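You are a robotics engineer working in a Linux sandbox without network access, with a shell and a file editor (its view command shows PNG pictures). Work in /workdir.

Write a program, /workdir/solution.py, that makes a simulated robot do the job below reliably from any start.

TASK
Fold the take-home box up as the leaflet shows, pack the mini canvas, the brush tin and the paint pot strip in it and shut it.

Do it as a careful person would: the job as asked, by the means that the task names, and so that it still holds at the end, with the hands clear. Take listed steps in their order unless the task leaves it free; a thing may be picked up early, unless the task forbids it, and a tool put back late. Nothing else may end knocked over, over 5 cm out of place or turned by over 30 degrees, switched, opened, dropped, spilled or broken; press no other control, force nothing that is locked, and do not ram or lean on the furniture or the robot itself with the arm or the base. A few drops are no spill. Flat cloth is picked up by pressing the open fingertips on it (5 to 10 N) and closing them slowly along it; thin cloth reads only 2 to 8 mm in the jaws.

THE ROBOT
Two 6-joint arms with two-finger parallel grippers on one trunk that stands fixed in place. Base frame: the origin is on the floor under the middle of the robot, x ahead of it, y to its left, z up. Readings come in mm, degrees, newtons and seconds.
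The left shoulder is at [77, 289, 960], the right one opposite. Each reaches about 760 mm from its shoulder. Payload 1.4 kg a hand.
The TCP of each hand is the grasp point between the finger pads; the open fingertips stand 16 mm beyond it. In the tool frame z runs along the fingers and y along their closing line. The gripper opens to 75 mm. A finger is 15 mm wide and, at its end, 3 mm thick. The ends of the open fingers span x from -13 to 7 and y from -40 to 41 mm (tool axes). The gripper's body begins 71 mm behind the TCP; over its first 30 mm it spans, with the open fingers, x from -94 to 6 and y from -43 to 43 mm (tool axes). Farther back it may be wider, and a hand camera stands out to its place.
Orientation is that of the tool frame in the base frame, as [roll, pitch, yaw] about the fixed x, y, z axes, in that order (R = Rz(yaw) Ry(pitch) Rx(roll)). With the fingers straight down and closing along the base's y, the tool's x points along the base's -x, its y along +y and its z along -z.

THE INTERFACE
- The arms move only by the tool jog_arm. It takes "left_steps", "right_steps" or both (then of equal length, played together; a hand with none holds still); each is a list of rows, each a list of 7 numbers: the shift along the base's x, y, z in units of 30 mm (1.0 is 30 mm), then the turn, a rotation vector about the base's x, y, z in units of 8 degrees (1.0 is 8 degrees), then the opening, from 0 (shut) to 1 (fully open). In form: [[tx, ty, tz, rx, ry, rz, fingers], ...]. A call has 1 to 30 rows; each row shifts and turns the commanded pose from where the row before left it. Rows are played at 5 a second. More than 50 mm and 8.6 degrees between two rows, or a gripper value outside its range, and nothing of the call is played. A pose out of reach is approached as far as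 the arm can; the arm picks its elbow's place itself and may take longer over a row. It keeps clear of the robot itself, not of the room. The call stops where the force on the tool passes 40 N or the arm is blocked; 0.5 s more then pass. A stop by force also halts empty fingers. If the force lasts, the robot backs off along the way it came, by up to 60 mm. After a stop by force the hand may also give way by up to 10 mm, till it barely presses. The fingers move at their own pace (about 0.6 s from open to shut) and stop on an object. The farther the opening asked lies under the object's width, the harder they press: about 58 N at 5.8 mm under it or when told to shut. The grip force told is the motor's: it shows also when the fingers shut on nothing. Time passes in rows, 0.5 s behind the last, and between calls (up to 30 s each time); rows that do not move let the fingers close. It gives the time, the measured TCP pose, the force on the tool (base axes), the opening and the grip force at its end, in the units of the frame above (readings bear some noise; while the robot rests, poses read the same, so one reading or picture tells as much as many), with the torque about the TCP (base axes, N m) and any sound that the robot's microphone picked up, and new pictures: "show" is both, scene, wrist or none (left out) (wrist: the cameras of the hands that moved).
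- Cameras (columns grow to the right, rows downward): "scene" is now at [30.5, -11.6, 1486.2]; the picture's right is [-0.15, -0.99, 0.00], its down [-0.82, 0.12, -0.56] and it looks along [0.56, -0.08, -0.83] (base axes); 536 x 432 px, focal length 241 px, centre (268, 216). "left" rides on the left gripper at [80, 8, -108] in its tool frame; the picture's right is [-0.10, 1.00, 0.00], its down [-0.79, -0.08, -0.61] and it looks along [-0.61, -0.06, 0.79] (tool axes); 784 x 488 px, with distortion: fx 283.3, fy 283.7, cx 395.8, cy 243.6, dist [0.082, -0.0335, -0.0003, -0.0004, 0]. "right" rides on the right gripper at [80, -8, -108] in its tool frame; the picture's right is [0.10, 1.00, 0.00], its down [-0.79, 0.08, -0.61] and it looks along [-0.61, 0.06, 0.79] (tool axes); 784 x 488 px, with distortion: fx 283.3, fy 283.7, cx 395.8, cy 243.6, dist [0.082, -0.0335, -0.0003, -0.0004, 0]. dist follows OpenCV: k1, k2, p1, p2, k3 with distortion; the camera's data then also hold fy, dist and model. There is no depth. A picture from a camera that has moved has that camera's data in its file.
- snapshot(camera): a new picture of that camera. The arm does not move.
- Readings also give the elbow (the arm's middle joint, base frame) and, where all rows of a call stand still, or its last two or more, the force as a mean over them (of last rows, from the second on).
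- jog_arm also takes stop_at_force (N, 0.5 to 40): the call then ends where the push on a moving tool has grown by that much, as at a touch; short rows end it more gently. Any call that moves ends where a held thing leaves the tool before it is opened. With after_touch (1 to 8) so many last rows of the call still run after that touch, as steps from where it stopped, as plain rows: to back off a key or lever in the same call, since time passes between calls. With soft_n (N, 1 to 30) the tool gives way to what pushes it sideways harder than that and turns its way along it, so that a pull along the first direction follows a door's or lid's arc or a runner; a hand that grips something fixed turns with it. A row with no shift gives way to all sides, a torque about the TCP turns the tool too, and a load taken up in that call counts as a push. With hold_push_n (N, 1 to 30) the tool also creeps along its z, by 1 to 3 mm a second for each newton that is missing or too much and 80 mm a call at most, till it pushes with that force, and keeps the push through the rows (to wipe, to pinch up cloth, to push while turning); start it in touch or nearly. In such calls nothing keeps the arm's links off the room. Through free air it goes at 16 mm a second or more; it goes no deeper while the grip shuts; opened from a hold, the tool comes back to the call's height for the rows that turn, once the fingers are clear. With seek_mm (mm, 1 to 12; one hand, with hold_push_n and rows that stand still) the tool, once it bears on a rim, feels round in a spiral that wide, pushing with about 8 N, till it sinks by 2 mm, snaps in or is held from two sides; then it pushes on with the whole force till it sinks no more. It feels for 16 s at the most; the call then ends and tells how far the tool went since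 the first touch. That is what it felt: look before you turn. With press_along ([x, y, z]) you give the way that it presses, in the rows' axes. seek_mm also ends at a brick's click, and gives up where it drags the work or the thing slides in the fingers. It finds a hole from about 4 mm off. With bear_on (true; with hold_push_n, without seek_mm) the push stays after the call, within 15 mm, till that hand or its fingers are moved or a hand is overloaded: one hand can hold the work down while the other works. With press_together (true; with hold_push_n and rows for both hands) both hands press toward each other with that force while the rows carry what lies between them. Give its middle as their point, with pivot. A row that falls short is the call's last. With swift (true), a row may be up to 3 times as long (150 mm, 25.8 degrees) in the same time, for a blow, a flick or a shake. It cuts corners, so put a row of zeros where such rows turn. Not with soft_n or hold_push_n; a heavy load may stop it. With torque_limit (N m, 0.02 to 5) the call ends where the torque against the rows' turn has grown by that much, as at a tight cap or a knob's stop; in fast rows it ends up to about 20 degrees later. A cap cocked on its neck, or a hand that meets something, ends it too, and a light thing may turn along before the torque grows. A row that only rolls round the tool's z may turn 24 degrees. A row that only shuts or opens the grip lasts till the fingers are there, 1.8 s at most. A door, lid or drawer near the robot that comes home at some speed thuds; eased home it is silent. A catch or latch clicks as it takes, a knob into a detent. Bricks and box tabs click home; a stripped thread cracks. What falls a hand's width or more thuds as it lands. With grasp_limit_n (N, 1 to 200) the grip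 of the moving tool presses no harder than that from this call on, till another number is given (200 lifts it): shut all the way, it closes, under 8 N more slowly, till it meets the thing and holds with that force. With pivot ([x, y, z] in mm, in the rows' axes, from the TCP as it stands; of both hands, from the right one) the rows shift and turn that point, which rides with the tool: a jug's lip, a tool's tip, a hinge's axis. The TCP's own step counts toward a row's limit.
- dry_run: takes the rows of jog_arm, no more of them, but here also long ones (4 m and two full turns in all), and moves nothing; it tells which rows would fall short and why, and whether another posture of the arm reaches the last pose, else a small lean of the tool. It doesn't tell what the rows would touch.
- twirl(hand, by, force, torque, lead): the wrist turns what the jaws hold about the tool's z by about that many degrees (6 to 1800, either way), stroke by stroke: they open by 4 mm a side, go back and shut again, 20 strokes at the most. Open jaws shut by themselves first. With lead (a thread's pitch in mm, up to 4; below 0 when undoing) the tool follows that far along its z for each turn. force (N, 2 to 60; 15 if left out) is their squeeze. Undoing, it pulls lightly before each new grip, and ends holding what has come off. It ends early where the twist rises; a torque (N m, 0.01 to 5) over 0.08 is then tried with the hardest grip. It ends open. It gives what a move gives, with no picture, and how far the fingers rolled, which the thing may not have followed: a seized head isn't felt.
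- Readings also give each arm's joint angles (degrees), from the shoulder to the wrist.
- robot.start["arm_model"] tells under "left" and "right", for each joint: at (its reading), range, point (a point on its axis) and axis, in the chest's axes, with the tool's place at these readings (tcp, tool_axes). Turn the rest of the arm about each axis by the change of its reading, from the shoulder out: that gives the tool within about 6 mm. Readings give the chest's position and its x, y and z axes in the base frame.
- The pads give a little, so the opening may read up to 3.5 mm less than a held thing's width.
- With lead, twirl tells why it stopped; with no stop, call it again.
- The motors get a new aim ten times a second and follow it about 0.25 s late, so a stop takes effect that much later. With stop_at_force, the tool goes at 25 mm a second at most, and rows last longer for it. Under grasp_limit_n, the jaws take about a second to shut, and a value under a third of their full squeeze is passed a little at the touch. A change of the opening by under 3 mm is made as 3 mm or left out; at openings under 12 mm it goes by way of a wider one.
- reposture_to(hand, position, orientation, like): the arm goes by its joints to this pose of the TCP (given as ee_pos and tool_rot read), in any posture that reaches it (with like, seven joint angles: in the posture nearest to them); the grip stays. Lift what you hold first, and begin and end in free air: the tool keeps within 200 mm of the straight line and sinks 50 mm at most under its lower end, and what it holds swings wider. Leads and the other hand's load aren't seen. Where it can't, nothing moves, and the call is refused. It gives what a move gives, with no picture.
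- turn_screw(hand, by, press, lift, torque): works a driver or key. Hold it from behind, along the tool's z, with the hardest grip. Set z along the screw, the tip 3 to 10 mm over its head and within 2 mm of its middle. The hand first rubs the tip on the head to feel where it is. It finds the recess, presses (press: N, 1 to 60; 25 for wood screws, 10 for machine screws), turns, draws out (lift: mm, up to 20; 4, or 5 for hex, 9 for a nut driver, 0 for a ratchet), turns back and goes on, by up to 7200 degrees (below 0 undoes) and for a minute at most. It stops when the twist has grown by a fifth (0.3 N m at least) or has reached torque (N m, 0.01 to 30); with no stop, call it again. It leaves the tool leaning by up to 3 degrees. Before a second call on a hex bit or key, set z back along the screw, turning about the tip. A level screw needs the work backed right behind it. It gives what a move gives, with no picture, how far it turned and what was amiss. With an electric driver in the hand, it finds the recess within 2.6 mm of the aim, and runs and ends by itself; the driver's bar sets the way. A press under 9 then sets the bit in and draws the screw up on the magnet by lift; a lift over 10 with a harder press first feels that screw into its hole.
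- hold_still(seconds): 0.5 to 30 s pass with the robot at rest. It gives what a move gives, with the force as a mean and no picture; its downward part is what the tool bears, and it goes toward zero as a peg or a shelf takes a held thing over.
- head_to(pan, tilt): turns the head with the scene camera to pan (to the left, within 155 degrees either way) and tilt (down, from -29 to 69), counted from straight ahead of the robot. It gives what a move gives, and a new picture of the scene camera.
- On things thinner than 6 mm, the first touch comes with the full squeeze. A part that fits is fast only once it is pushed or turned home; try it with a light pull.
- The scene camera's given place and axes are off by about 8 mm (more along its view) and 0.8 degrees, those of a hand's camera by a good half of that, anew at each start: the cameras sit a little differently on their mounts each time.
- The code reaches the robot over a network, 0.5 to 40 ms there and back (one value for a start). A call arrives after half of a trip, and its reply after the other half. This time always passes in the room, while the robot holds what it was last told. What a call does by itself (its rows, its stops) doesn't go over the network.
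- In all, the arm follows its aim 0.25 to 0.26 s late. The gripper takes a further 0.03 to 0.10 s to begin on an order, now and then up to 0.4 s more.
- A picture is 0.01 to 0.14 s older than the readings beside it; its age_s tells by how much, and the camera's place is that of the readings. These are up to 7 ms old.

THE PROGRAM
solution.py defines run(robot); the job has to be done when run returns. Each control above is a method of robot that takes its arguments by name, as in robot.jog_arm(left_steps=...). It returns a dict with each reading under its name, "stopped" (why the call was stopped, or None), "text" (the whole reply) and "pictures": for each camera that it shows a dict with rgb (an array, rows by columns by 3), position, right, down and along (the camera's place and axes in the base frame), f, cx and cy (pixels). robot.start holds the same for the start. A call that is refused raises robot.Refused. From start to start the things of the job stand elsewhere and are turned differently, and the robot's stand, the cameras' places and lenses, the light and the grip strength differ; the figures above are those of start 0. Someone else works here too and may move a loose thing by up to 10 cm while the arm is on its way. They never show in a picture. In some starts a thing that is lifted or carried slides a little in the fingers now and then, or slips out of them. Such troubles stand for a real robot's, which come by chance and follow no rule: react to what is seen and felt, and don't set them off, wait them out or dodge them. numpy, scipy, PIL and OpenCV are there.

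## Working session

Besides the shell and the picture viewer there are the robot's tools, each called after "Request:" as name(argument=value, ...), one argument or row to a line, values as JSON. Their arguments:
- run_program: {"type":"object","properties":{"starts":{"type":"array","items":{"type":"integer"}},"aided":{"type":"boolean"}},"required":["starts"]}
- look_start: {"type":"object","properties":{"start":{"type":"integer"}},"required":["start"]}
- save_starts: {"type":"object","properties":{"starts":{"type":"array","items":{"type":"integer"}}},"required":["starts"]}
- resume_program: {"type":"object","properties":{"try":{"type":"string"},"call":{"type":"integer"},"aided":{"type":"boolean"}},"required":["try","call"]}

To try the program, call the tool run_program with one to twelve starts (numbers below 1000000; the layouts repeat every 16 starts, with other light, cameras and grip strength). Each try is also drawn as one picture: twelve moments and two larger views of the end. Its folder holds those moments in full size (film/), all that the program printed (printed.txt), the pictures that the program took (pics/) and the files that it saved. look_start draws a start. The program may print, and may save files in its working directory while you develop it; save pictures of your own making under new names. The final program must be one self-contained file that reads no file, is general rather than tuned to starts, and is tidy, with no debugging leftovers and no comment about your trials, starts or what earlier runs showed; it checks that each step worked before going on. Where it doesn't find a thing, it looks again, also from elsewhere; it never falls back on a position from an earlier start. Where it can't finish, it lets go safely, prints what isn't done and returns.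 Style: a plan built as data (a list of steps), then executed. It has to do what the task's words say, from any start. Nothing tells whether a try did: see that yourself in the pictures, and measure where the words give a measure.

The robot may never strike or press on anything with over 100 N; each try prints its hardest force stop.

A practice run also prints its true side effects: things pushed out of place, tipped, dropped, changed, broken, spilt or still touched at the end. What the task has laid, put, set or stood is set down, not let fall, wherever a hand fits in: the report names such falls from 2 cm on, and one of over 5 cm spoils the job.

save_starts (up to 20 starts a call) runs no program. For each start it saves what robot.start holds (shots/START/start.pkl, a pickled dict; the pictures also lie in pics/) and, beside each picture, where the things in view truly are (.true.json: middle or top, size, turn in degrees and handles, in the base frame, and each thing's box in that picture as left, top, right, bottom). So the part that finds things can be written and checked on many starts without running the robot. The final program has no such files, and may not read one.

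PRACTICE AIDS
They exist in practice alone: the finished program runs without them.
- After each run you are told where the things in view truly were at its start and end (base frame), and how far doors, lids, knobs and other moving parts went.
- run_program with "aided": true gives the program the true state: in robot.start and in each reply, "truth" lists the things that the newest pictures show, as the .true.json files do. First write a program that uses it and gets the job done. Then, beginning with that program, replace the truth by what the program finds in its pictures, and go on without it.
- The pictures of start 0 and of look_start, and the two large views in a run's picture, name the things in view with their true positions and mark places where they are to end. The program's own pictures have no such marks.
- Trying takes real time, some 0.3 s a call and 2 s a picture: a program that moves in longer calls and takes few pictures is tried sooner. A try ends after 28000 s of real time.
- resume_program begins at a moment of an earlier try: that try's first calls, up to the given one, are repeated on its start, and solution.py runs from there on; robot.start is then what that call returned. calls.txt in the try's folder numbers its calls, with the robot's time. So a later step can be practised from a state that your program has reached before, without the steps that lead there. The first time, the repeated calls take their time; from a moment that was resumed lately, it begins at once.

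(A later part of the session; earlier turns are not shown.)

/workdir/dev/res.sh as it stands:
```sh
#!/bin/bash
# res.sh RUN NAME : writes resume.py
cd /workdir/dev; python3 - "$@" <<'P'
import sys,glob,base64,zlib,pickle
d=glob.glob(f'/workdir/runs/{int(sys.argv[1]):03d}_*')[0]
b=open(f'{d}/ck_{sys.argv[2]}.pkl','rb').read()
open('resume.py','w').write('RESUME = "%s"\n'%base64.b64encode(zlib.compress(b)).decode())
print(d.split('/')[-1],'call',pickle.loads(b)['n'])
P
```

```bash
cd /workdir; ls; ls dev; wc -l dev/*.py; cat dev/b.sh; cat dev/job.py
```

```text
__pycache__
dev
lay.py
pics
runs
shots
solution.py
start0
arm.py
b.sh
base0.py
cal5.pkl
cam.py
cur.py
devjob.py
devtools.py
e1.py
e2.py
e3.py
e4.py
e5.py
e6.py
e7.py
fit0.py
job.py
kin.py
lg.py
load.py
mk.sh
mock.py
model.py
r1.py
r2.py
r3.py
r4.py
r5.py
res.sh
resume.py
sheet.py
t1.py
t10.py
t11.py
t2.py
t3.py
t4.py
t5.py
t6.py
t7.py
t8.py
t9.py
xp.py
  312 dev/arm.py
   85 dev/base0.py
   40 dev/cam.py
   18 dev/cur.py
   42 dev/devjob.py
   63 dev/devtools.py
   16 dev/e1.py
   29 dev/e2.py
   53 dev/e3.py
   26 dev/e4.py
   25 dev/e5.py
   31 dev/e6.py
   34 dev/e7.py
   99 dev/fit0.py
  279 dev/job.py
   70 dev/kin.py
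    9 dev/lg.py
   26 dev/load.py
   60 dev/mock.py
   40 dev/model.py
   34 dev/r1.py
    7 dev/r2.py
   15 dev/r3.py
   14 dev/r4.py
   22 dev/r5.py
    1 dev/resume.py
   24 dev/sheet.py
   16 dev/t1.py
    9 dev/t10.py
   12 dev/t11.py
   32 dev/t2.py
   12 dev/t3.py
   13 dev/t4.py
   18 dev/t5.py
   29 dev/t6.py
   31 dev/t7.py
   21 dev/t8.py
   37 dev/t9.py
   60 dev/xp.py
 1764 total
#!/bin/bash
# b.sh RUN CK  < run-body
cd /workdir/dev; cat > cur.py
if [ "$1" = "-" ]; then echo > resume.py; else ./res.sh $1 $2; fi
./mk.sh kin.py cam.py model.py fit0.py arm.py job.py devtools.py xp.py devjob.py resume.py cur.py
python3 mock.py 2>&1 | tail -${TAIL:-12} | cut -c1-220
SAFE = 110.0
SHUT_FINGERS = np.array([(x, s * np.interp(d, [0, 20, 61], [2.6, 6, 24]), -d) for d in range(0, 62, 2) for x in (5, -5 - d) for s in (1, -1)])
CREASE_TORQUE = 420.0
# panel: (middle of its hinge, way out from the hinge, width)
FLAPS = {
    'sideN': ((86.4, 0), (1, 0), 53.3), 'sideF': ((-86.4, 0), (-1, 0), 53.3),
    'wingN': ((82.5, 240), (1, 0), 43.5), 'wingF': ((-82.5, 240), (-1, 0), 43.5),
    'flap': ((0, 316), (0, 1), 45.0), 'inner': ((22, -148), (0, -1), 52.6),
}

def sin(deg):
    return np.sin(np.radians(deg))

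def cos(deg):
    return np.cos(np.radians(deg))

def lean(deg, toward):
    """The fingers' direction when they are tilted from straight down so as to point that way."""
    return sin(deg) * unit([*toward, 0]) - cos(deg) * Z

class Job:
    def __init__(self, rig):
        self.rig = rig
        rig.job = self
        self.R, self.t = np.eye(3), np.zeros(3)
        self.angle = {name: 0.0 for name in PANELS}

    def pose(self, tip, R, opening=None, pushes=(), twist=(0, 0, 0)):
        """A waypoint from the place between the fingertips and the (point, force) pairs to exert, in the box's frame."""
        p = np.array(tip, float) - R @ TIP
        F = sum((np.array(f, float) for _, f in pushes), np.zeros(3))
        M = sum((np.cross(at - p, f) for at, f in pushes), np.array(twist, float))
        return self.t + self.R @ p, self.R @ R, opening, np.r_[self.R @ F, self.R @ M]

    def rise(self, *hands, height=SAFE):
        ways = {}
        for h in hands:
            arm = self.rig.arm[h]
            p, R = arm.true(arm.goal, 0 * arm.goal)
            if p[2] < TABLE + height + 10:
                up = np.r_[p[:2], TABLE + height + 16]
                upright = from_rotvec(rotvec(tool(-Z, R[:, 0]) @ R.T)) @ R
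                ways[h] = [(up, R if arm.slack([(up, R)]) > 1 else upright)]
        if ways:
            self.rig.move(ways)

    def park(self, *hands):
        self.rise(*hands)
        self.rig.swing({h: (np.array([280.0, 300 if h == 'left' else -300, 900]), rot(Y, -10) @ DOWN, 75) for h in hands})

    def approach(self, h, waypoint, opening=75, clear=70, gap=8):
        """Brings a hand to rest just over a waypoint."""
        p, R = waypoint[:2]
        here = self.rig.arm[h].true()
        if np.linalg.norm(here[0] - p) > 60 or np.linalg.norm(rotvec(R @ here[1].T)) > 35:
            clear += max(0, max((part @ R[2]).min() * -1 for part in hand_parts(opening)) - 16)
            self.rise(h, height=clear)
            self.rig.swing({h: (np.r_[p[:2], max(p[2] + gap, TABLE + clear + 16)], R, opening)})
        self.rig.go(h, p + gap * Z, R, opening, settle=1)

    def easiest(self, h, plan, choices):
        """The first of the choices whose waypoints the arm reaches with room to spare."""
        slacks = []
        for choice in choices:
            way = plan(choice)
            slacks.append(self.rig.arm[h].slack([(np.r_[way[0][0][:2], TABLE + 95], way[0][1])] + way[::max(1, len(way) // 4)] + way[-1:]))
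            if slacks[-1] > 6:
                break
        if max(slacks) < 6: print('   choice', np.argmax(slacks), round(max(slacks)))
        return choices[int(np.argmax(slacks))]

    def drag(self, h, at, to):
        self.look()
        R = self.R.T @ DOWN
        tip, shift = np.array([*at, CARD]), self.R.T @ [*(to - self.t[:2]), 0]
        self.approach(h, self.pose(tip, R))
        push = -10 * Z + 4.5 * unit(shift)
        self.rig.move({h: [self.pose(tip, R), self.pose(tip, R, None, [(tip, -10 * Z)])]}, speed=5)
        self.rig.move({h: [self.pose(tip, R, None, [(tip, push)]), self.pose(tip + shift, R, None, [(tip + shift, push)]), self.pose(tip + shift, R)]}, speed=12)
        self.t = self.t + self.R @ shift
        self.tell(h, 'dragged')
        self.rise(h, height=30)

    def roller(self, name, R0):
        """Waypoints for a hand with one fingertip on the card, d inside a crease, tilted about that tip."""
        hinge, out, _ = FLAPS[name]
        hinge, out = np.array([*hinge, 0.0]), np.array([*out, 0.0])
        axis = np.cross(out, Z)
        corner = 5 * abs(R0[2, 0])

        def at(d, tilt, gap, opening, press, twist=0.0, pull=0.0):
            inner = hinge - d * out + (CARD + corner * cos(tilt) + 2.5 * max(sin(tilt), 0)) * Z
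            Q = rot(axis, tilt)
            return self.pose(inner + Q @ out * gap / 2, Q @ R0, opening, [(inner, -press * Z - pull * out)], axis * twist)
        return at

    def pinch_plan(self, name, start, aim, tilt, R0):
        """Pinches a flat panel between its crease and its edge and tips it up."""
        at, w = self.roller(name, R0), FLAPS[name][2]
        def shut(gap, *rest):
            return at((gap - w) / 2 + 1.5, -2, gap, *rest)
        way = [shut(75, 75, 0), shut(75, 75, 8, -200)]
        way += [shut(g, g, 8, -200) for g in np.linspace(75, w + 4.5, int((70.5 - w) / 4) + 1)[1:]]
        way += [shut(w + 4.5, None, 22, -200)] + [shut(w + 1.5, g, 22, -200, 4) for g in (w + 0.7, w + 0.7, w - 2.6, w - 2.6)]
        way += [at(1, t, w + 1, w - 2.6, 22, 100 + 20 * t, 6) for t in (3, 8)]
        way += [at(1, t, w + 1, w - 6, np.interp(t, [15, 40], [22, 18]), min(480, 100 + 20 * t), np.interp(t, [15, 40], [6, 2])) for t in np.linspace(8, tilt, 9)]
        back = [at(1, tilt, w + 1, w + 6, 8), at(3, tilt * 0.7, w + 8, 75, 3), at(8, 10, 75, 75, 0)]
        return way, back, tilt

    def roll_plan(self, name, start, aim, tilt, R0):
        """One fingertip holds the card down inside the crease while the other finger rolls the raised panel over."""
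        at, w = self.roller(name, R0), FLAPS[name][2]
        d = min(w - 3, 70 - w * cos(start))
        height = min(w * sin(start), w * sin(62) - d * sin(tilt))

        def rolled(phi):
            turn = np.degrees(np.arcsin((height + d * sin(phi)) / w))
            return phi + turn, min(75, w * cos(turn) + d * cos(phi) + 1.4 * sin(turn))

        first = rolled(0)[1]
        way = [at(d, 0, 75, 75, 0), at(d, 0, 75, 75, 20)]
        way += [at(d, 0, g, g - 2, 20) for g in np.linspace(75, first, int((75 - first) / 3.2) + 2)[1:]]
        for phi in np.linspace(3, tilt, 14):
            angle, gap = rolled(phi)
            way += [at(d, phi, gap, gap - 1 - 2 * cos(angle - phi), np.interp(phi, [15, 40], [22, 18]), np.clip(100 + 20 * (angle - start), 0, CREASE_TORQUE), 2)]
        if angle - tilt > 52:
            limit = tilt + 90 + np.degrees(np.arcsin(max(0, d * cos(tilt) - 5) / w))
            angle = max(angle, min(aim, limit, 180 if d > 35 else tilt + 90))
            over = angle - tilt - 90
            last = d * cos(tilt) - w * sin(over) + 1.4 if over < 0 else (1.4 + d * sin(angle) + 3.3 * cos(angle)) / cos(over)
            way += [at(d, tilt, g, g - 2, 22, CREASE_TORQUE) for g in np.linspace(gap, last, int((gap - last) / 3.2) + 1)[1:]]
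            gap = last
        back = [at(d, tilt - (tilt - 10) * s, gap + (75 - gap) * s, gap + (75 - gap) * s, 10 - 7 * s, 200 - 200 * s) for s in np.linspace(0, 1, 8)[1:]]
        return way, back + [at(d, 5, 75, 75, 0)], angle

    def bend(self, name):
        return self.angle[name] + (self.angle['top'] if name == 'inner' else 0)

    def stroke(self, h, name, aim):
        arm, out, start = self.rig.arm[h], [*FLAPS[name][1], 0], self.bend(name)
        plan, leans = (self.pinch_plan, [0]) if start < 9 else (self.roll_plan, [0, 15, -15, 28, -28])
        options = []
        for tilt in (48, 44, 40, 35, 30, 25)[2 if name == 'inner' else int(start < 9):]:
            for lean in leans:
                for side in (1, -1):
                    R0 = rot(out, lean) @ tool(-Z, side * np.cross(out, Z))
                    way, back, angle = plan(name, start, aim, tilt, R0)
                    slack = arm.slack([way[0], way[-1]])
                    options.append((min(angle, aim) - tilt / 4 - abs(lean) / 3 + min(slack, 8) - 200 * (slack < 2), way, back, angle, lean, side, tilt))
        score, way, back, angle, lean, side, tilt = max(options, key=lambda o: o[0])
        print(f'stroke {name} from {start:.0f} to {angle:.0f} tilt {tilt} lean {lean} side {side} score {score:.0f}')
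        self.approach(h, way[0])
        self.rig.move({h: way}, speed=6)
        self.tell(h, 'top')
        self.rig.robot.hold_still(seconds=4)
        self.rig.move({h: back}, speed=15)
        self.angle.update({'inner': 0.277 * angle, 'top': 0.277 * angle} if name == 'inner' else {name: 0.555 * angle})

    def crease(self, h, name, rest):
        for _ in range(5):
            self.look()
            if self.bend(name) > rest - 4:
                return
            self.stroke(h, name, rest / 0.555)

    def point(self, name, flat, **angles):
        """Where a point of the flat blank lies in the box's frame, and the outward normal of its panel."""
        R, t = frames({**self.angle, **angles})[name]
        return R @ flat + t, -R[:, 2]

    def hold(self, h, at, tilt=42, press=18):
        """Presses the flat card down with the shut fingers, leaning away from the other hand."""
        self.look()
        tip, toward = np.array([*at, CARD + 1]), 1 if h == 'left' else -1
        R = self.easiest(h, lambda R: [self.pose(tip, R)], [rot(Y, k) @ tool(lean(tilt, (0, toward)), X) for k in (0, 10, 20, 30)])
        self.approach(h, self.pose(tip, R), 0, clear=80)
        self.rig.move({h: [self.pose(tip, R), self.pose(tip, R, None, [(tip, -press * Z)])]}, speed=5)
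        self.tell(h, 'hold')

    def curl(self, h, aim):
        """Grips the inner wall by its faces and turns it up, keeping its crease down on the table."""
        self.look()

        def at(angle, slant, opening=0, back=0, press=0, torque=0):
            Q, t = frames({'inner': angle})['inner']
            return self.pose(Q @ [18, -180, CARD / 2] + t - back * Y, Q @ tool([sin(slant), cos(slant), 0], X), opening, [(np.array([18, -151, 0]), -press * Z)], -torque * X)

        slant = self.easiest(h, lambda k: [at(a, k) for a in (32, 70, aim)], (0, -10, -20))
        self.approach(h, at(32, slant, back=42), 30, clear=50, gap=2)
        self.rig.move({h: [at(32, slant, g) for g in (30, 22, 15, 8, 0, 0, 0, 0)]}, speed=8)
        self.tell(h, 'grip')
        self.rig.move({h: [at(a, slant, press=min(12, a - 30), torque=min(300, 20 * (a - 32))) for a in np.linspace(32, aim, 14)]}, speed=10, settle=1)
        self.tell(h, 'top')
        self.rig.robot.hold_still(seconds=3)
        rest = 0.555 * aim
        self.rig.move({h: [at(a, slant) for a in np.linspace(aim, rest, 6)]}, speed=15)
        self.angle['inner'] = rest
        self.release(h)

    def release(self, h):
        arm = self.rig.arm[h]
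        p, R = arm.true(arm.goal, 0 * arm.goal)
        self.rig.move({h: [(p, R)] + [(p, R, 20)] * 3 + [(p - 32 * R[:, 2], R)]})
        self.rise(h, height=60)

    def touch(self, name, flat, R, anchor=0.0, floor=9.0, **angles):
        """Where the shut fingertips are when the fingers just touch a panel's outer face, opposite a point of the flat blank."""
        Q, t = frames({**self.angle, **angles})[name]
        flat = np.array([*flat, 0.0]) + anchor * R[:, 2] @ Q
        local = flat + SHUT_FINGERS @ R.T @ Q
        return np.maximum(Q @ (flat - local[inside(PANELS[name][3], local), 2].max() * Z) + t, [-999, -999, floor])

    def tuck(self, h, name, rest):
        """Grips an ear from above and turns it inward, far enough that it springs back to its place."""
        self.look()
        sx, sy, side = (1 if name[-1] == 'N' else -1), (1 if name[0] == 'b' else -1), 'side' + name[-1]
        start, aim = self.angle[name], 22 + (rest - 8) / 0.61

        def at(angle, grip, opening=0, torque=0):
            facing, tilt, ahead = grip
            Q, t = frames({side: 89, name: max(angle, ahead)})[name]
            tip = Q @ [sx * 117, sy * (128 + 10 * facing), CARD / 2] + t
            R = Q @ tool([-sx * cos(tilt), sy * sin(tilt), 0], facing * sy * Y)
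            return self.pose(tip, R, opening, twist=torque * sx * sy * Z)

        grip = self.easiest(h, lambda g: [at(a, g) for a in np.linspace(start, aim, 5)], [(f, k, ahead) for k in (0, -12) for ahead in (0, 12, 24) for f in (-1, 1)])
        self.approach(h, at(start, grip), 70, clear=72, gap=0)
        self.rig.move({h: [at(start, grip, g) for g in (60, 50, 40, 30, 22, 15, 8, 0, 0, 0, 0)]})
        self.tell(h, f'grip {grip}')
        self.rig.move({h: [at(a, grip, 0, min(170, 8 * (a - start))) for a in np.linspace(start, aim, 20)]}, speed=10, settle=1)
        self.tell(h, 'top')
        self.rig.robot.hold_still(seconds=3)
        self.rig.move({h: [at(a, grip) for a in np.linspace(aim, rest, 6)] + [at(rest, grip, 26)] * 4}, speed=15)
        self.angle[name] = rest
        self.rise(h, height=72)

    def fork(self, lower, tilt, gap, slant=0, pushes=()):
        """A waypoint at the front wall, from the place of the outer fingertip."""
        return self.pose(lower + gap / 2 * rot(X, tilt) @ Y, rot(X, tilt) @ rot(Y, slant) @ tool(-Z, X), gap, pushes)

    def lift_front(self, h):
        """Slides one finger under the front wall and raises it once."""
        self.look()

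        def lift(front, out, tilt=58):
            return self.fork(np.maximum(self.point('front', [18, -91.6 - out, -1], front=front)[0], [-99, -999, 3.5]), tilt, 75)

        self.approach(h, lift(0, 116), 75, gap=5)
        self.rig.follow(h, [lift(f, out) for f, out in ((0, 100), (0, 80), (0, 66), (0, 59), (4, 57), (9, 56), (15, 55), (24, 53), (34, 52), (45, 52))], 8, tries=1)
        self.rig.follow(h, [lift(f, 52) for f in (56, 67, 77, 86)], 8, tries=2)
        self.tell(h, 'up')
        self.rig.robot.hold_still(seconds=3)
        self.rig.move({h: [lift(f, out) for f, out in ((65, 52), (45, 52), (30, 56), (25, 100))]}, speed=15)
        self.angle['front'] = 45
        self.rise(h, height=90)

    def wrap(self, h):
        """Holds the front wall up with one finger, rolls the inner wall over the ears with the other and squeezes."""
        self.look()
        front, rest = self.angle['front'], self.bend('inner')

        def span(front, curl, back=0):
            top = np.interp(curl, [50, 90, 120, 180], [0, 3, 10, 90])
            upper = self.point('inner', [18, -np.interp(curl, [60, 110], [181, 187]), -1], front=front, top=top, inner=curl - top)[0]
            lower = self.point('front', [18, -np.interp(curl, [100, 135, 180], [136, 120, 112]), -1], front=front)[0]
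            tilt, gap = np.clip(np.degrees(np.arctan2(*(upper - lower)[:0:-1])), 0, 58), np.linalg.norm(upper - lower)
            return self.fork(upper - gap * rot(X, tilt) @ Y - back * Y, tilt, gap, slant)

        slant = 0
        self.approach(h, span(front, rest, 25), 45, clear=100, gap=0)
        self.rig.follow(h, [span(f, c) for f, c in zip(np.linspace(front, 84, 6), np.linspace(rest, rest + 12, 6))], 8, tries=2)
        self.rig.picture(h); self.tell(h, 'up')
        self.rig.follow(h, [span(84, c) for c in np.linspace(rest + 18, 105, 5)], 10, tries=2)
        self.rig.picture(h); self.tell(h, 'flat')
        self.rig.follow(h, [span(86, c) for c in (111, 117, 123, 129, 135)], 14, tries=2)
        self.rig.picture(h); self.tell(h, 'down')
        self.rig.follow(h, [span(88, c) for c in (142, 150, 158, 166, 174, 180)], 14, tries=2)
        self.rig.picture(h); self.tell(h, 'shut')
        self.angle.update(front=90, top=90, inner=90)
```

```bash
cd /workdir; cat dev/arm.py; cat dev/model.py
```

```text
VERBOSE = False
HANDS = ('left', 'right')
TIP = np.array([2.0, 0.0, 16.0])
LINK_MASSES = (1.24, 0.85, 0.46, 0.35, 0.7)
ERROR_SIZE = np.r_[[2.5] * 6, [0.2, 0.15, 0.6], [1.0] * 3, [6.0] * 3, [0.08] * 6, [0.5] * 3]
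ERROR_MEAN = np.r_[[0.0] * 6, [0.05, 0.0, 0.5], 0, 0, 0, 0, 0, 0, [0.2, 0.1, 0.05, 0.0, 0.1, 0.06], 0, 0, 0]

JOINT_STIFFNESS = np.radians([80e3, 80e3, 80e3, 10e3, 10e3, 10e3])

LINK_FLEX = np.array([0.04, 0.04, 0.04, 0.4, 0.4, 0.4])
MOST_LEAD = 100.0

class Arm:
    load = np.zeros(6)

    def __init__(self, start, name):
        self.name = name
        self.kin = Kin(start, name)
        self.read(start)
        cam = Cam(start['pictures'][name])
        p, R = np.array(start[name + '_ee_pos']), rpy(start[name + '_tool_rot'])
        self.mount_R, self.mount_t = R.T @ cam.R, R.T @ (cam.t - p)
        self.cmd = (p, R)
        self.goal = self.q.copy()
        self.side = np.zeros(6)
        self.up = np.array([0.42, 0.9, 0.75, 0.9, 0.8, 0.7])
        self.down = -np.array([0.42, 1.1, 1.2, 0.9, 0.8, 0.7])
        self.q_cmd = self.q.copy()
        self.opening = 75.0
        self.error = ERROR_MEAN.copy()
        self.fix = np.zeros(6)
        self.seen = []

    def read(self, reply):
        self.q = self.kin.ik(np.array(reply[self.name + '_ee_pos']), rpy(reply[self.name + '_tool_rot']), np.array(reply[self.name + '_joint angles'])[USED], clip=False)[0]
        self.gap = reply[self.name + '_finger_gap']
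        self.force = np.array(reply[self.name + '_force'])

    def gravity(self, q):
        p, R, pts, axs = self.kin.chain(q)
        at = [(pts[1] + pts[2]) / 2, (pts[2] + pts[3]) / 2, (pts[3] + pts[4]) / 2, pts[5], p + R @ [-35, 0, -85]]
        moment = [sum(m * (c - pts[j]) for m, c in zip(LINK_MASSES[j - 1:], at[j - 1:])) for j in (1, 2, 3)]
        return np.array([0, *(np.cross(m, -0.00981 * Z) @ a for m, a in zip(moment, axs[1:4])), 0, 0])

    def yielding(self, q, wrench):
        """How far the joints' aims must lead for the hand to push with this force (N) and torque (N mm)."""
        return self.torque(q, wrench) / JOINT_STIFFNESS + self.flex(q, wrench)

    def bearable(self, q, wrench):
        """The wrench, scaled down so that the aim doesn't lead so far that the arm counts as blocked."""
        lead = self.kin.jac(q) @ self.yielding(q, wrench)
        return wrench / max(1, np.linalg.norm(lead[:3]) / MOST_LEAD, np.linalg.norm(lead[3:]) / 21)

    def torque(self, q, wrench):
        return self.kin.jac(q).T @ (wrench * np.r_[[180 / np.pi] * 3, 1, 1, 1])

    def flex(self, q, wrench):
        return self.torque(q, wrench) * LINK_FLEX / 1000

    def drag(self, q):
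        return np.array([1, 0.4 + 0.125 * abs(self.gravity(q)[1]), 1, 1, 1, 1])

    def joint_error(self, load, side, e):
        return e[:6] + np.r_[0, e[6:9], 0, 0] * load - e[15:21] * side

    def true(self, q=None, side=None, e=None, load=None, fixed=True):
        q = self.q - self.flex(self.q, self.load) if q is None else q
        e = self.error if e is None else e
        p, R = self.kin.fk(q + self.joint_error(self.gravity(q) if load is None else load, self.side if side is None else side, e))
        Q, base = from_rotvec(e[9:12]), self.kin.point[0]
        p, R = Q @ (p - base) + base + e[12:15], Q @ R
        return (p + self.fix[3:], from_rotvec(self.fix[:3]) @ R) if fixed else (p, R)

    def tip(self):
        p, R = self.true()
        return p + R @ TIP

    def solve(self, p, R, q0=None, side=None):
        q0 = self.goal if q0 is None else q0
        e = self.error
        Q, base = from_rotvec(e[9:12]), self.kin.point[0]
        off = self.joint_error(self.gravity(q0), 0 * q0 if side is None else side, e)
        q, miss = self.kin.ik(Q.T @ (p - self.fix[3:] - e[12:15] - base) + base, Q.T @ from_rotvec(-self.fix[:3]) @ R, q0 + off, clip=False)
        return q - self.joint_error(self.gravity(q - off), 0 * q0 if side is None else side, e), miss

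    def reach(self, p, R):
        """Joint angles for a pose, found afresh, or None."""
        toward = p - self.kin.point[0]
        q = np.array([np.degrees(np.arctan2(toward[1], toward[0])), 25, 80, 70, 90, 0.0])
        q[5] = rotvec(self.kin.fk(q)[1].T @ R)[2]
        q, miss = self.solve(p, R, q)
        q = (q + 180) % 360 - 180
        return q if miss < 1 else None

    def slack(self, way):
        """The least room that the joints keep to their limits along these poses."""
        q, least = self.reach(*way[0][:2]), 90
        for p, R, *_ in way:
            if q is None:
                return -90
            q, miss = self.solve(p, R, q)
            hull = HAND_HULL @ R.T + p
            least = min(least, self.margin(q) if miss < 1 else -90, np.maximum(hull[:, 0] - 198, hull[:, 2] - 865).min() / 3)
        return least

    def margin(self, q):
        return np.min(np.minimum(q - self.kin.range[:, 0], self.kin.range[:, 1] - q) - [0, 0, 8, 0, 0, 0])

    def camera(self, pic):
        cam = Cam(pic)
        p, R = self.true()
        cam.R, cam.t = R @ from_rotvec(self.error[21:]) @ self.mount_R, p + R @ self.mount_t
        cam.mask = hand_mask(cam, p, R, self.gap)
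        return cam

    def learn(self, cam, cov):
        p, R = self.true()
        self.seen.append((self.q.copy(), self.side.copy(), self.gravity(self.q), cam.R.copy(), cam.t.copy(), cov))
        self.refit()

    def miss(self, obs, e):
        q, side, load, Rc, tc, cov = obs
        p, R = self.true(q, side, e, load, fixed=False)
        Q = Rc @ (R @ from_rotvec(e[21:]) @ self.mount_R).T
        return np.r_[rotvec(Q), tc - p - Q @ R @ self.mount_t]

    def refit(self):
        obs = self.seen[-14:]
        white = [np.linalg.inv(np.linalg.cholesky(2 * o[5] + np.diag([0.25] * 3 + [1.0] * 3) ** 2)) for o in obs]
        def res(e):
            return np.concatenate([w @ self.miss(o, e) for o, w in zip(obs, white)] + [(e - ERROR_MEAN) / ERROR_SIZE])
        e = self.error
        for _ in range(2):
            r = res(e)
            J = np.stack([(res(e + 0.01 * d) - r) / 0.01 for d in np.eye(len(e))], 1)
            w = np.r_[1 / np.sqrt(1 + (r[:-len(e)] / 2) ** 2), np.ones(len(e))]
            e = e - np.linalg.solve(J.T @ (J * w[:, None]), J.T @ (w * r))
        self.error = e

FINGER_PARTS = [
    [(7, 0, 16), (7, 1.6, 16), (-3, 0, 16), (-3, 1.6, 16), (7, 0, -4), (7, 5, -4), (-23, 0, -4), (-23, 5, -4)],
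    [(7, 0, -4), (7, 5, -4), (-23, 0, -4), (-23, 5, -4), (7, 0, -45), (7, 23, -45), (-64, 0, -45), (-64, 23, -45)],
    [(7, 0, -45), (7, 24, -45), (-64, 0, -45), (-64, 24, -45), (7, 0, -66), (7, 27, -66), (-80, 0, -66), (-80, 27, -66)],
    [(8, -40, -60), (8, 27, -60), (-80, -40, -60), (-80, 27, -60), (8, -40, -72), (8, 27, -72), (-80, -40, -72), (-80, 27, -72)],
]
BODY_PART = [(x, y, z) for x in (8, -94) for y in (-45, 45) for z in (-70, -150)]

HAND_HULL = np.array(BODY_PART + [(x, y, z) for x, z in ((102, -88), (102, -130), (-4, -270), (-84, -270)) for y in (-30, 30)], float)

def hand_parts(gap):
    parts = [(np.array(part, float) + [0, gap / 2, 0]) * [1, s, 1] for part in FINGER_PARTS for s in (1, -1)]
    return parts + [np.array(BODY_PART, float)]

def hand_mask(cam, p, R, gap, grow=4):
    mask = np.zeros(cam.rgb.shape[:2], np.uint8)
    for part in hand_parts(gap):
        uv = cam.project(part @ R.T + p)
        cv2.fillConvexPoly(mask, cv2.convexHull(np.clip(uv, -3000, 3000).astype(np.int32)), 1)
    return cv2.dilate(mask, np.ones((2 * grow + 1,) * 2, np.uint8))

def between(a, b, s):
    return a[0] + s * (b[0] - a[0]), from_rotvec(s * rotvec(b[1] @ a[1].T)) @ a[1]

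class Rig:
    def __init__(self, robot):
        self.robot = robot
        self.reply = robot.start
        self.arm = {h: Arm(robot.start, h) for h in HANDS}

    def take(self, reply):
        self.reply = reply
        for arm in self.arm.values():
            arm.read(reply)

    def joint_path(self, arm, way, speed):
        """way: list of (p, R[, opening[, wrench]]); gives joint goals, openings and wrenches, one for each row."""
        pose, q, opening, load, out = arm.true(arm.goal, 0 * arm.goal), arm.goal, arm.opening, arm.load, []
        for p, R, *rest in way:
            new = rest[0] if rest and rest[0] is not None else opening
            wrench = rest[1] if len(rest) > 1 else np.zeros(6)
            n = int(np.ceil(max(0.1, np.linalg.norm(p - pose[0]) / speed, np.linalg.norm(rotvec(R @ pose[1].T)) / min(6.0, 2 + speed / 5), np.linalg.norm(wrench[:3] - load[:3]) / 6)))
            for i in range(1, n + 1):
                q, miss = arm.solve(*between(pose, (p, R), i / n), q)
                if miss > 1 or arm.margin(q) < 0.5:
                    raise Trouble(f'the {arm.name} hand cannot reach {np.round(p)} {np.round(q)}')
                push = load + (wrench - load) * i / n
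                out.append((q, new, arm.bearable(q, push)))
            pose, opening, load = (p, R), new, wrench
        return out

    def play(self, paths, show=None, from_reading=False, **options):
        n = max(len(path) for path in paths.values())
        rows = {h: [] for h in paths}
        for i in range(n):
            steps = {}
            for h, path in paths.items():
                arm = self.arm[h]
                q, arm.opening, arm.load = path[min(i, len(path) - 1)]
                arm.side = np.clip(arm.side + (q - arm.goal) / 0.05, -1, 1)
                if from_reading:
                    off = q + arm.flex(q, arm.load) - arm.q + arm.error[15:21] * arm.side
                    arm.side = np.where(np.abs(off) > 0.15, np.sign(off), arm.side)
                arm.goal = q
                lead = np.where(arm.side > 0, arm.up, -arm.down) * arm.side * arm.drag(q) + arm.error[15:21] * arm.side
                arm.q_cmd = np.clip(q + lead + arm.yielding(q, arm.load), arm.kin.range[:, 0] + 0.4, arm.kin.range[:, 1] - 0.4)
                p, R = arm.kin.fk(arm.q_cmd)
                steps[h] = np.r_[(p - arm.cmd[0]) / 30, rotvec(R @ arm.cmd[1].T) / 8]
                arm.cmd = (p, R)
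            k = int(np.ceil(max(0.1, *(max(np.linalg.norm(s[:3]) / 1.6, np.linalg.norm(s[3:]) / 1.05) for s in steps.values()))))
            for h, s in steps.items():
                rows[h] += [[*map(float, s / k), float(np.clip(self.arm[h].opening / 75, 0, 1))]] * k
        n = len(rows[h])
        for i in range(0, n, 30):
            args = {h + '_steps': r[i:i + 30] for h, r in rows.items()}
            if show and i + 30 >= n:
                args['show'] = show
            self.take(self.robot.jog_arm(**args, **options))
            if self.reply['stopped'] or 'out of reach' in self.reply['text']:
                for h in paths:
                    self.resync(self.arm[h])
                return False
        return True

    def resync(self, arm):
        arm.goal, arm.q_cmd, arm.side = arm.q.copy(), arm.q.copy(), np.zeros(6)
        arm.cmd = arm.kin.fk(arm.q)

    def move(self, ways, speed=30, settle=0, **options):
        paths = {h: self.joint_path(self.arm[h], way, speed) for h, way in ways.items()}
        n = max(len(path) for path in paths.values()) + (4 if settle else 0)
        ok = self.play({h: path + path[-1:] * (n - len(path)) for h, path in paths.items()}, **options)
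        for _ in range(settle if ok else 0):
            if not self.settle(list(ways)):
                break
        return ok

    def follow(self, h, way, most, speed=8, within=3.0, tries=4):
        """Follows waypoints against an unknown load, pushing the harder the more the hand lags; gives the last lag."""
        arm = self.arm[h]
        force = arm.load[:3]
        for p, R, opening, *_ in way:
            lever = np.vstack([np.eye(3), np.cross(R @ TIP, np.eye(3)).T])
            for n in range(tries):
                path = self.joint_path(arm, [(p, R, opening, lever @ force)], speed)
                self.play({h: path + path[-1:]}, from_reading=True)
                lag = p + R @ TIP - arm.tip()
                give = np.stack([(arm.kin.jac(arm.goal) @ arm.yielding(arm.goal, w))[:3] for w in lever.T], 1)
                force = force + 0.55 * np.linalg.solve(give + 0.3 * np.eye(3), lag)
                force = force / max(1, np.linalg.norm(force) / most)
                if np.linalg.norm(lag) < within:
                    break
            if VERBOSE: self.job.tell(h, f'{n} f={np.round(self.job.R.T @ force)}')
        return lag

    def swing(self, goals):
        """Moves hands through free air by their joints; goals: hand -> (p, R, opening)."""
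        paths = {}
        for h, (p, R, opening, *_) in goals.items():
            arm = self.arm[h]
            q = arm.reach(p, R)
            if q is None or arm.margin(q) < 0.5:
                raise Trouble(f'the {h} hand cannot reach {np.round(p)} {q}')
            (p0, R0), (p1, R1) = arm.kin.fk(arm.goal), arm.kin.fk(q)
            n = int(np.ceil(max(1, np.linalg.norm(p1 - p0) / 36, np.abs(q - arm.goal).max() / 7, np.linalg.norm(rotvec(R1 @ R0.T)) / 7)))
            paths[h] = [(arm.goal + (q - arm.goal) * i / n, opening, np.zeros(6)) for i in range(1, n + 1)]
        return self.play(paths)

    def go(self, h, p, R, *opening, **options):
        return self.move({h: [(np.array(p, float), R, *opening)]}, **options)

    def settle(self, hands, within=1.2):
        paths = {}
        for h in hands:
            arm = self.arm[h]
            lead = (arm.q_cmd - arm.q) / arm.drag(arm.q)
            arm.up += 0.7 * np.where(arm.side > 0.99, np.clip(lead, 0.2, 2.2) - arm.up, 0)
            arm.down += 0.7 * np.where(arm.side < -0.99, np.clip(lead, -2.2, -0.2) - arm.down, 0)
            want, have = arm.true(arm.goal, 0 * arm.goal), arm.true()
            if np.linalg.norm(want[0] - have[0]) > within:
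                off = arm.goal - (arm.q - arm.error[15:21] * arm.side)
                arm.side = np.where(np.abs(off) > 0.12, np.sign(off), arm.side)
                paths[h] = [(arm.goal, arm.opening, arm.load)] * 4
        return bool(paths) and self.play(paths)

    def picture(self, name):
        pic = self.robot.snapshot(camera=name)['pictures'][name]
        return self.arm[name].camera(pic) if name in HANDS else Cam(pic)

def tool(along, camera_side):
    z = unit(along)
    x = unit(np.array(camera_side, float) - z * (z @ camera_side))
    return np.c_[x, np.cross(z, x), z]

class Trouble(Exception):
    pass

def find_tips(cam, p, R, gap):
    out = []
    for s in (1, -1):
        u = cam.project(p + R @ [7, s * (gap / 2 + 1), 16])
        x0, y0 = int(u[0]) - 30, int(u[1]) - 35
        w = cv2.resize(cam.rgb[y0:y0 + 80, x0:x0 + 60, 0].astype(np.float32), None, fx=4, fy=4, interpolation=cv2.INTER_CUBIC)
        _, label = cv2.connectedComponents((w < (np.percentile(w, 3) + np.percentile(w, 70)) / 2).astype(np.uint8))
        if not label[-1].any():
            return None
        ys, xs = np.nonzero(label == np.bincount(label[-1][label[-1] > 0]).argmax())
        top = ys.min()
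        out.append([x0 + (xs[(ys >= top + 2) & (ys < top + 6)].mean() + 0.5) / 4 - 0.5, y0 + top / 4 - 0.5])
    r = cam.ray(np.array(out)) @ R
    A, span = np.c_[r[0], -r[1]], np.array([0, gap + 2.0, 0])
    k = np.linalg.lstsq(A, span, rcond=None)[0]
    return np.array([7, 0, 16]) - (r[0] * k[0] + r[1] * k[1]) / 2 if np.linalg.norm(A @ k - span) < 3 else None
TABLE = 730.0
CARD = 2.8

def mirrored(half):
    return half + [(-x, y) for x, y in half[::-1]]

def make_panels():
    """name: (parent, hinge point, hinge axis, outline in the flat blank)."""
    p = {
        'base': (None, (0, 0), (0, 0), mirrored([(86.4, -91.6), (86.4, 91.6)])),
        'front': ('base', (0, -91.6), (-1, 0), mirrored([(87.4, -144.6), (87.4, -91.6)])),
        'top': ('front', (0, -144.6), (-1, 0), mirrored([(83.3, -151.4), (83.3, -144.6)])),
        'inner': ('top', (0, -151.4), (-1, 0), mirrored([(30.8, -200.6), (31.5, -203.4), (63.8, -203.4), (64.5, -200.6), (81, -200.6), (83.3, -151.4)])),
        'back': ('base', (0, 91.6), (1, 0), mirrored([(87, 91.6), (87, 144.4)])),
        'lid': ('back', (0, 144.4), (1, 0), mirrored([(82.5, 144.4), (82.5, 316)])),
        'flap': ('lid', (0, 316), (1, 0), mirrored([(76.5, 316), (66, 361)])),
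    }
    for n, s in (('N', 1), ('F', -1)):
        def half(points):
            return [(s * x, y) for x, y in points][::s]
        p['side' + n] = ('base', (s * 86.4, 0), (0, -s), half([(86.4, -88), (139.7, -88), (139.7, 88), (86.4, 88)]))
        p['fear' + n] = ('side' + n, (0, -88.2), (-1, 0), half([(89, -147.2), (128.5, -147.2), (138, -126.5), (138, -88), (89, -88)]))
        p['bear' + n] = ('side' + n, (0, 88.2), (1, 0), half([(89, 88), (138, 88), (138, 126), (128.5, 146.5), (89, 146.5)]))
        p['wing' + n] = ('lid', (s * 82.5, 0), (0, -s), half([(82.5, 147.5), (99.5, 155.5), (113, 172), (126, 197), (126, 287), (82.5, 309)]))
    return p

PANELS = make_panels()

def frames(angles):
    """Where each panel's flat coordinates lie in the box's frame: name -> (R, t)."""
    out = {}
    for name, (parent, point, axis, _) in PANELS.items():
        if parent is None:
            out[name] = (np.eye(3), np.zeros(3))
            continue
        R, t = out[parent]
        Q = rot([*axis, 0], angles.get(name, 0.0))
        h = np.array([*point, CARD / 2])
        out[name] = (R @ Q, R @ (h - Q @ h) + t)
    return out
```

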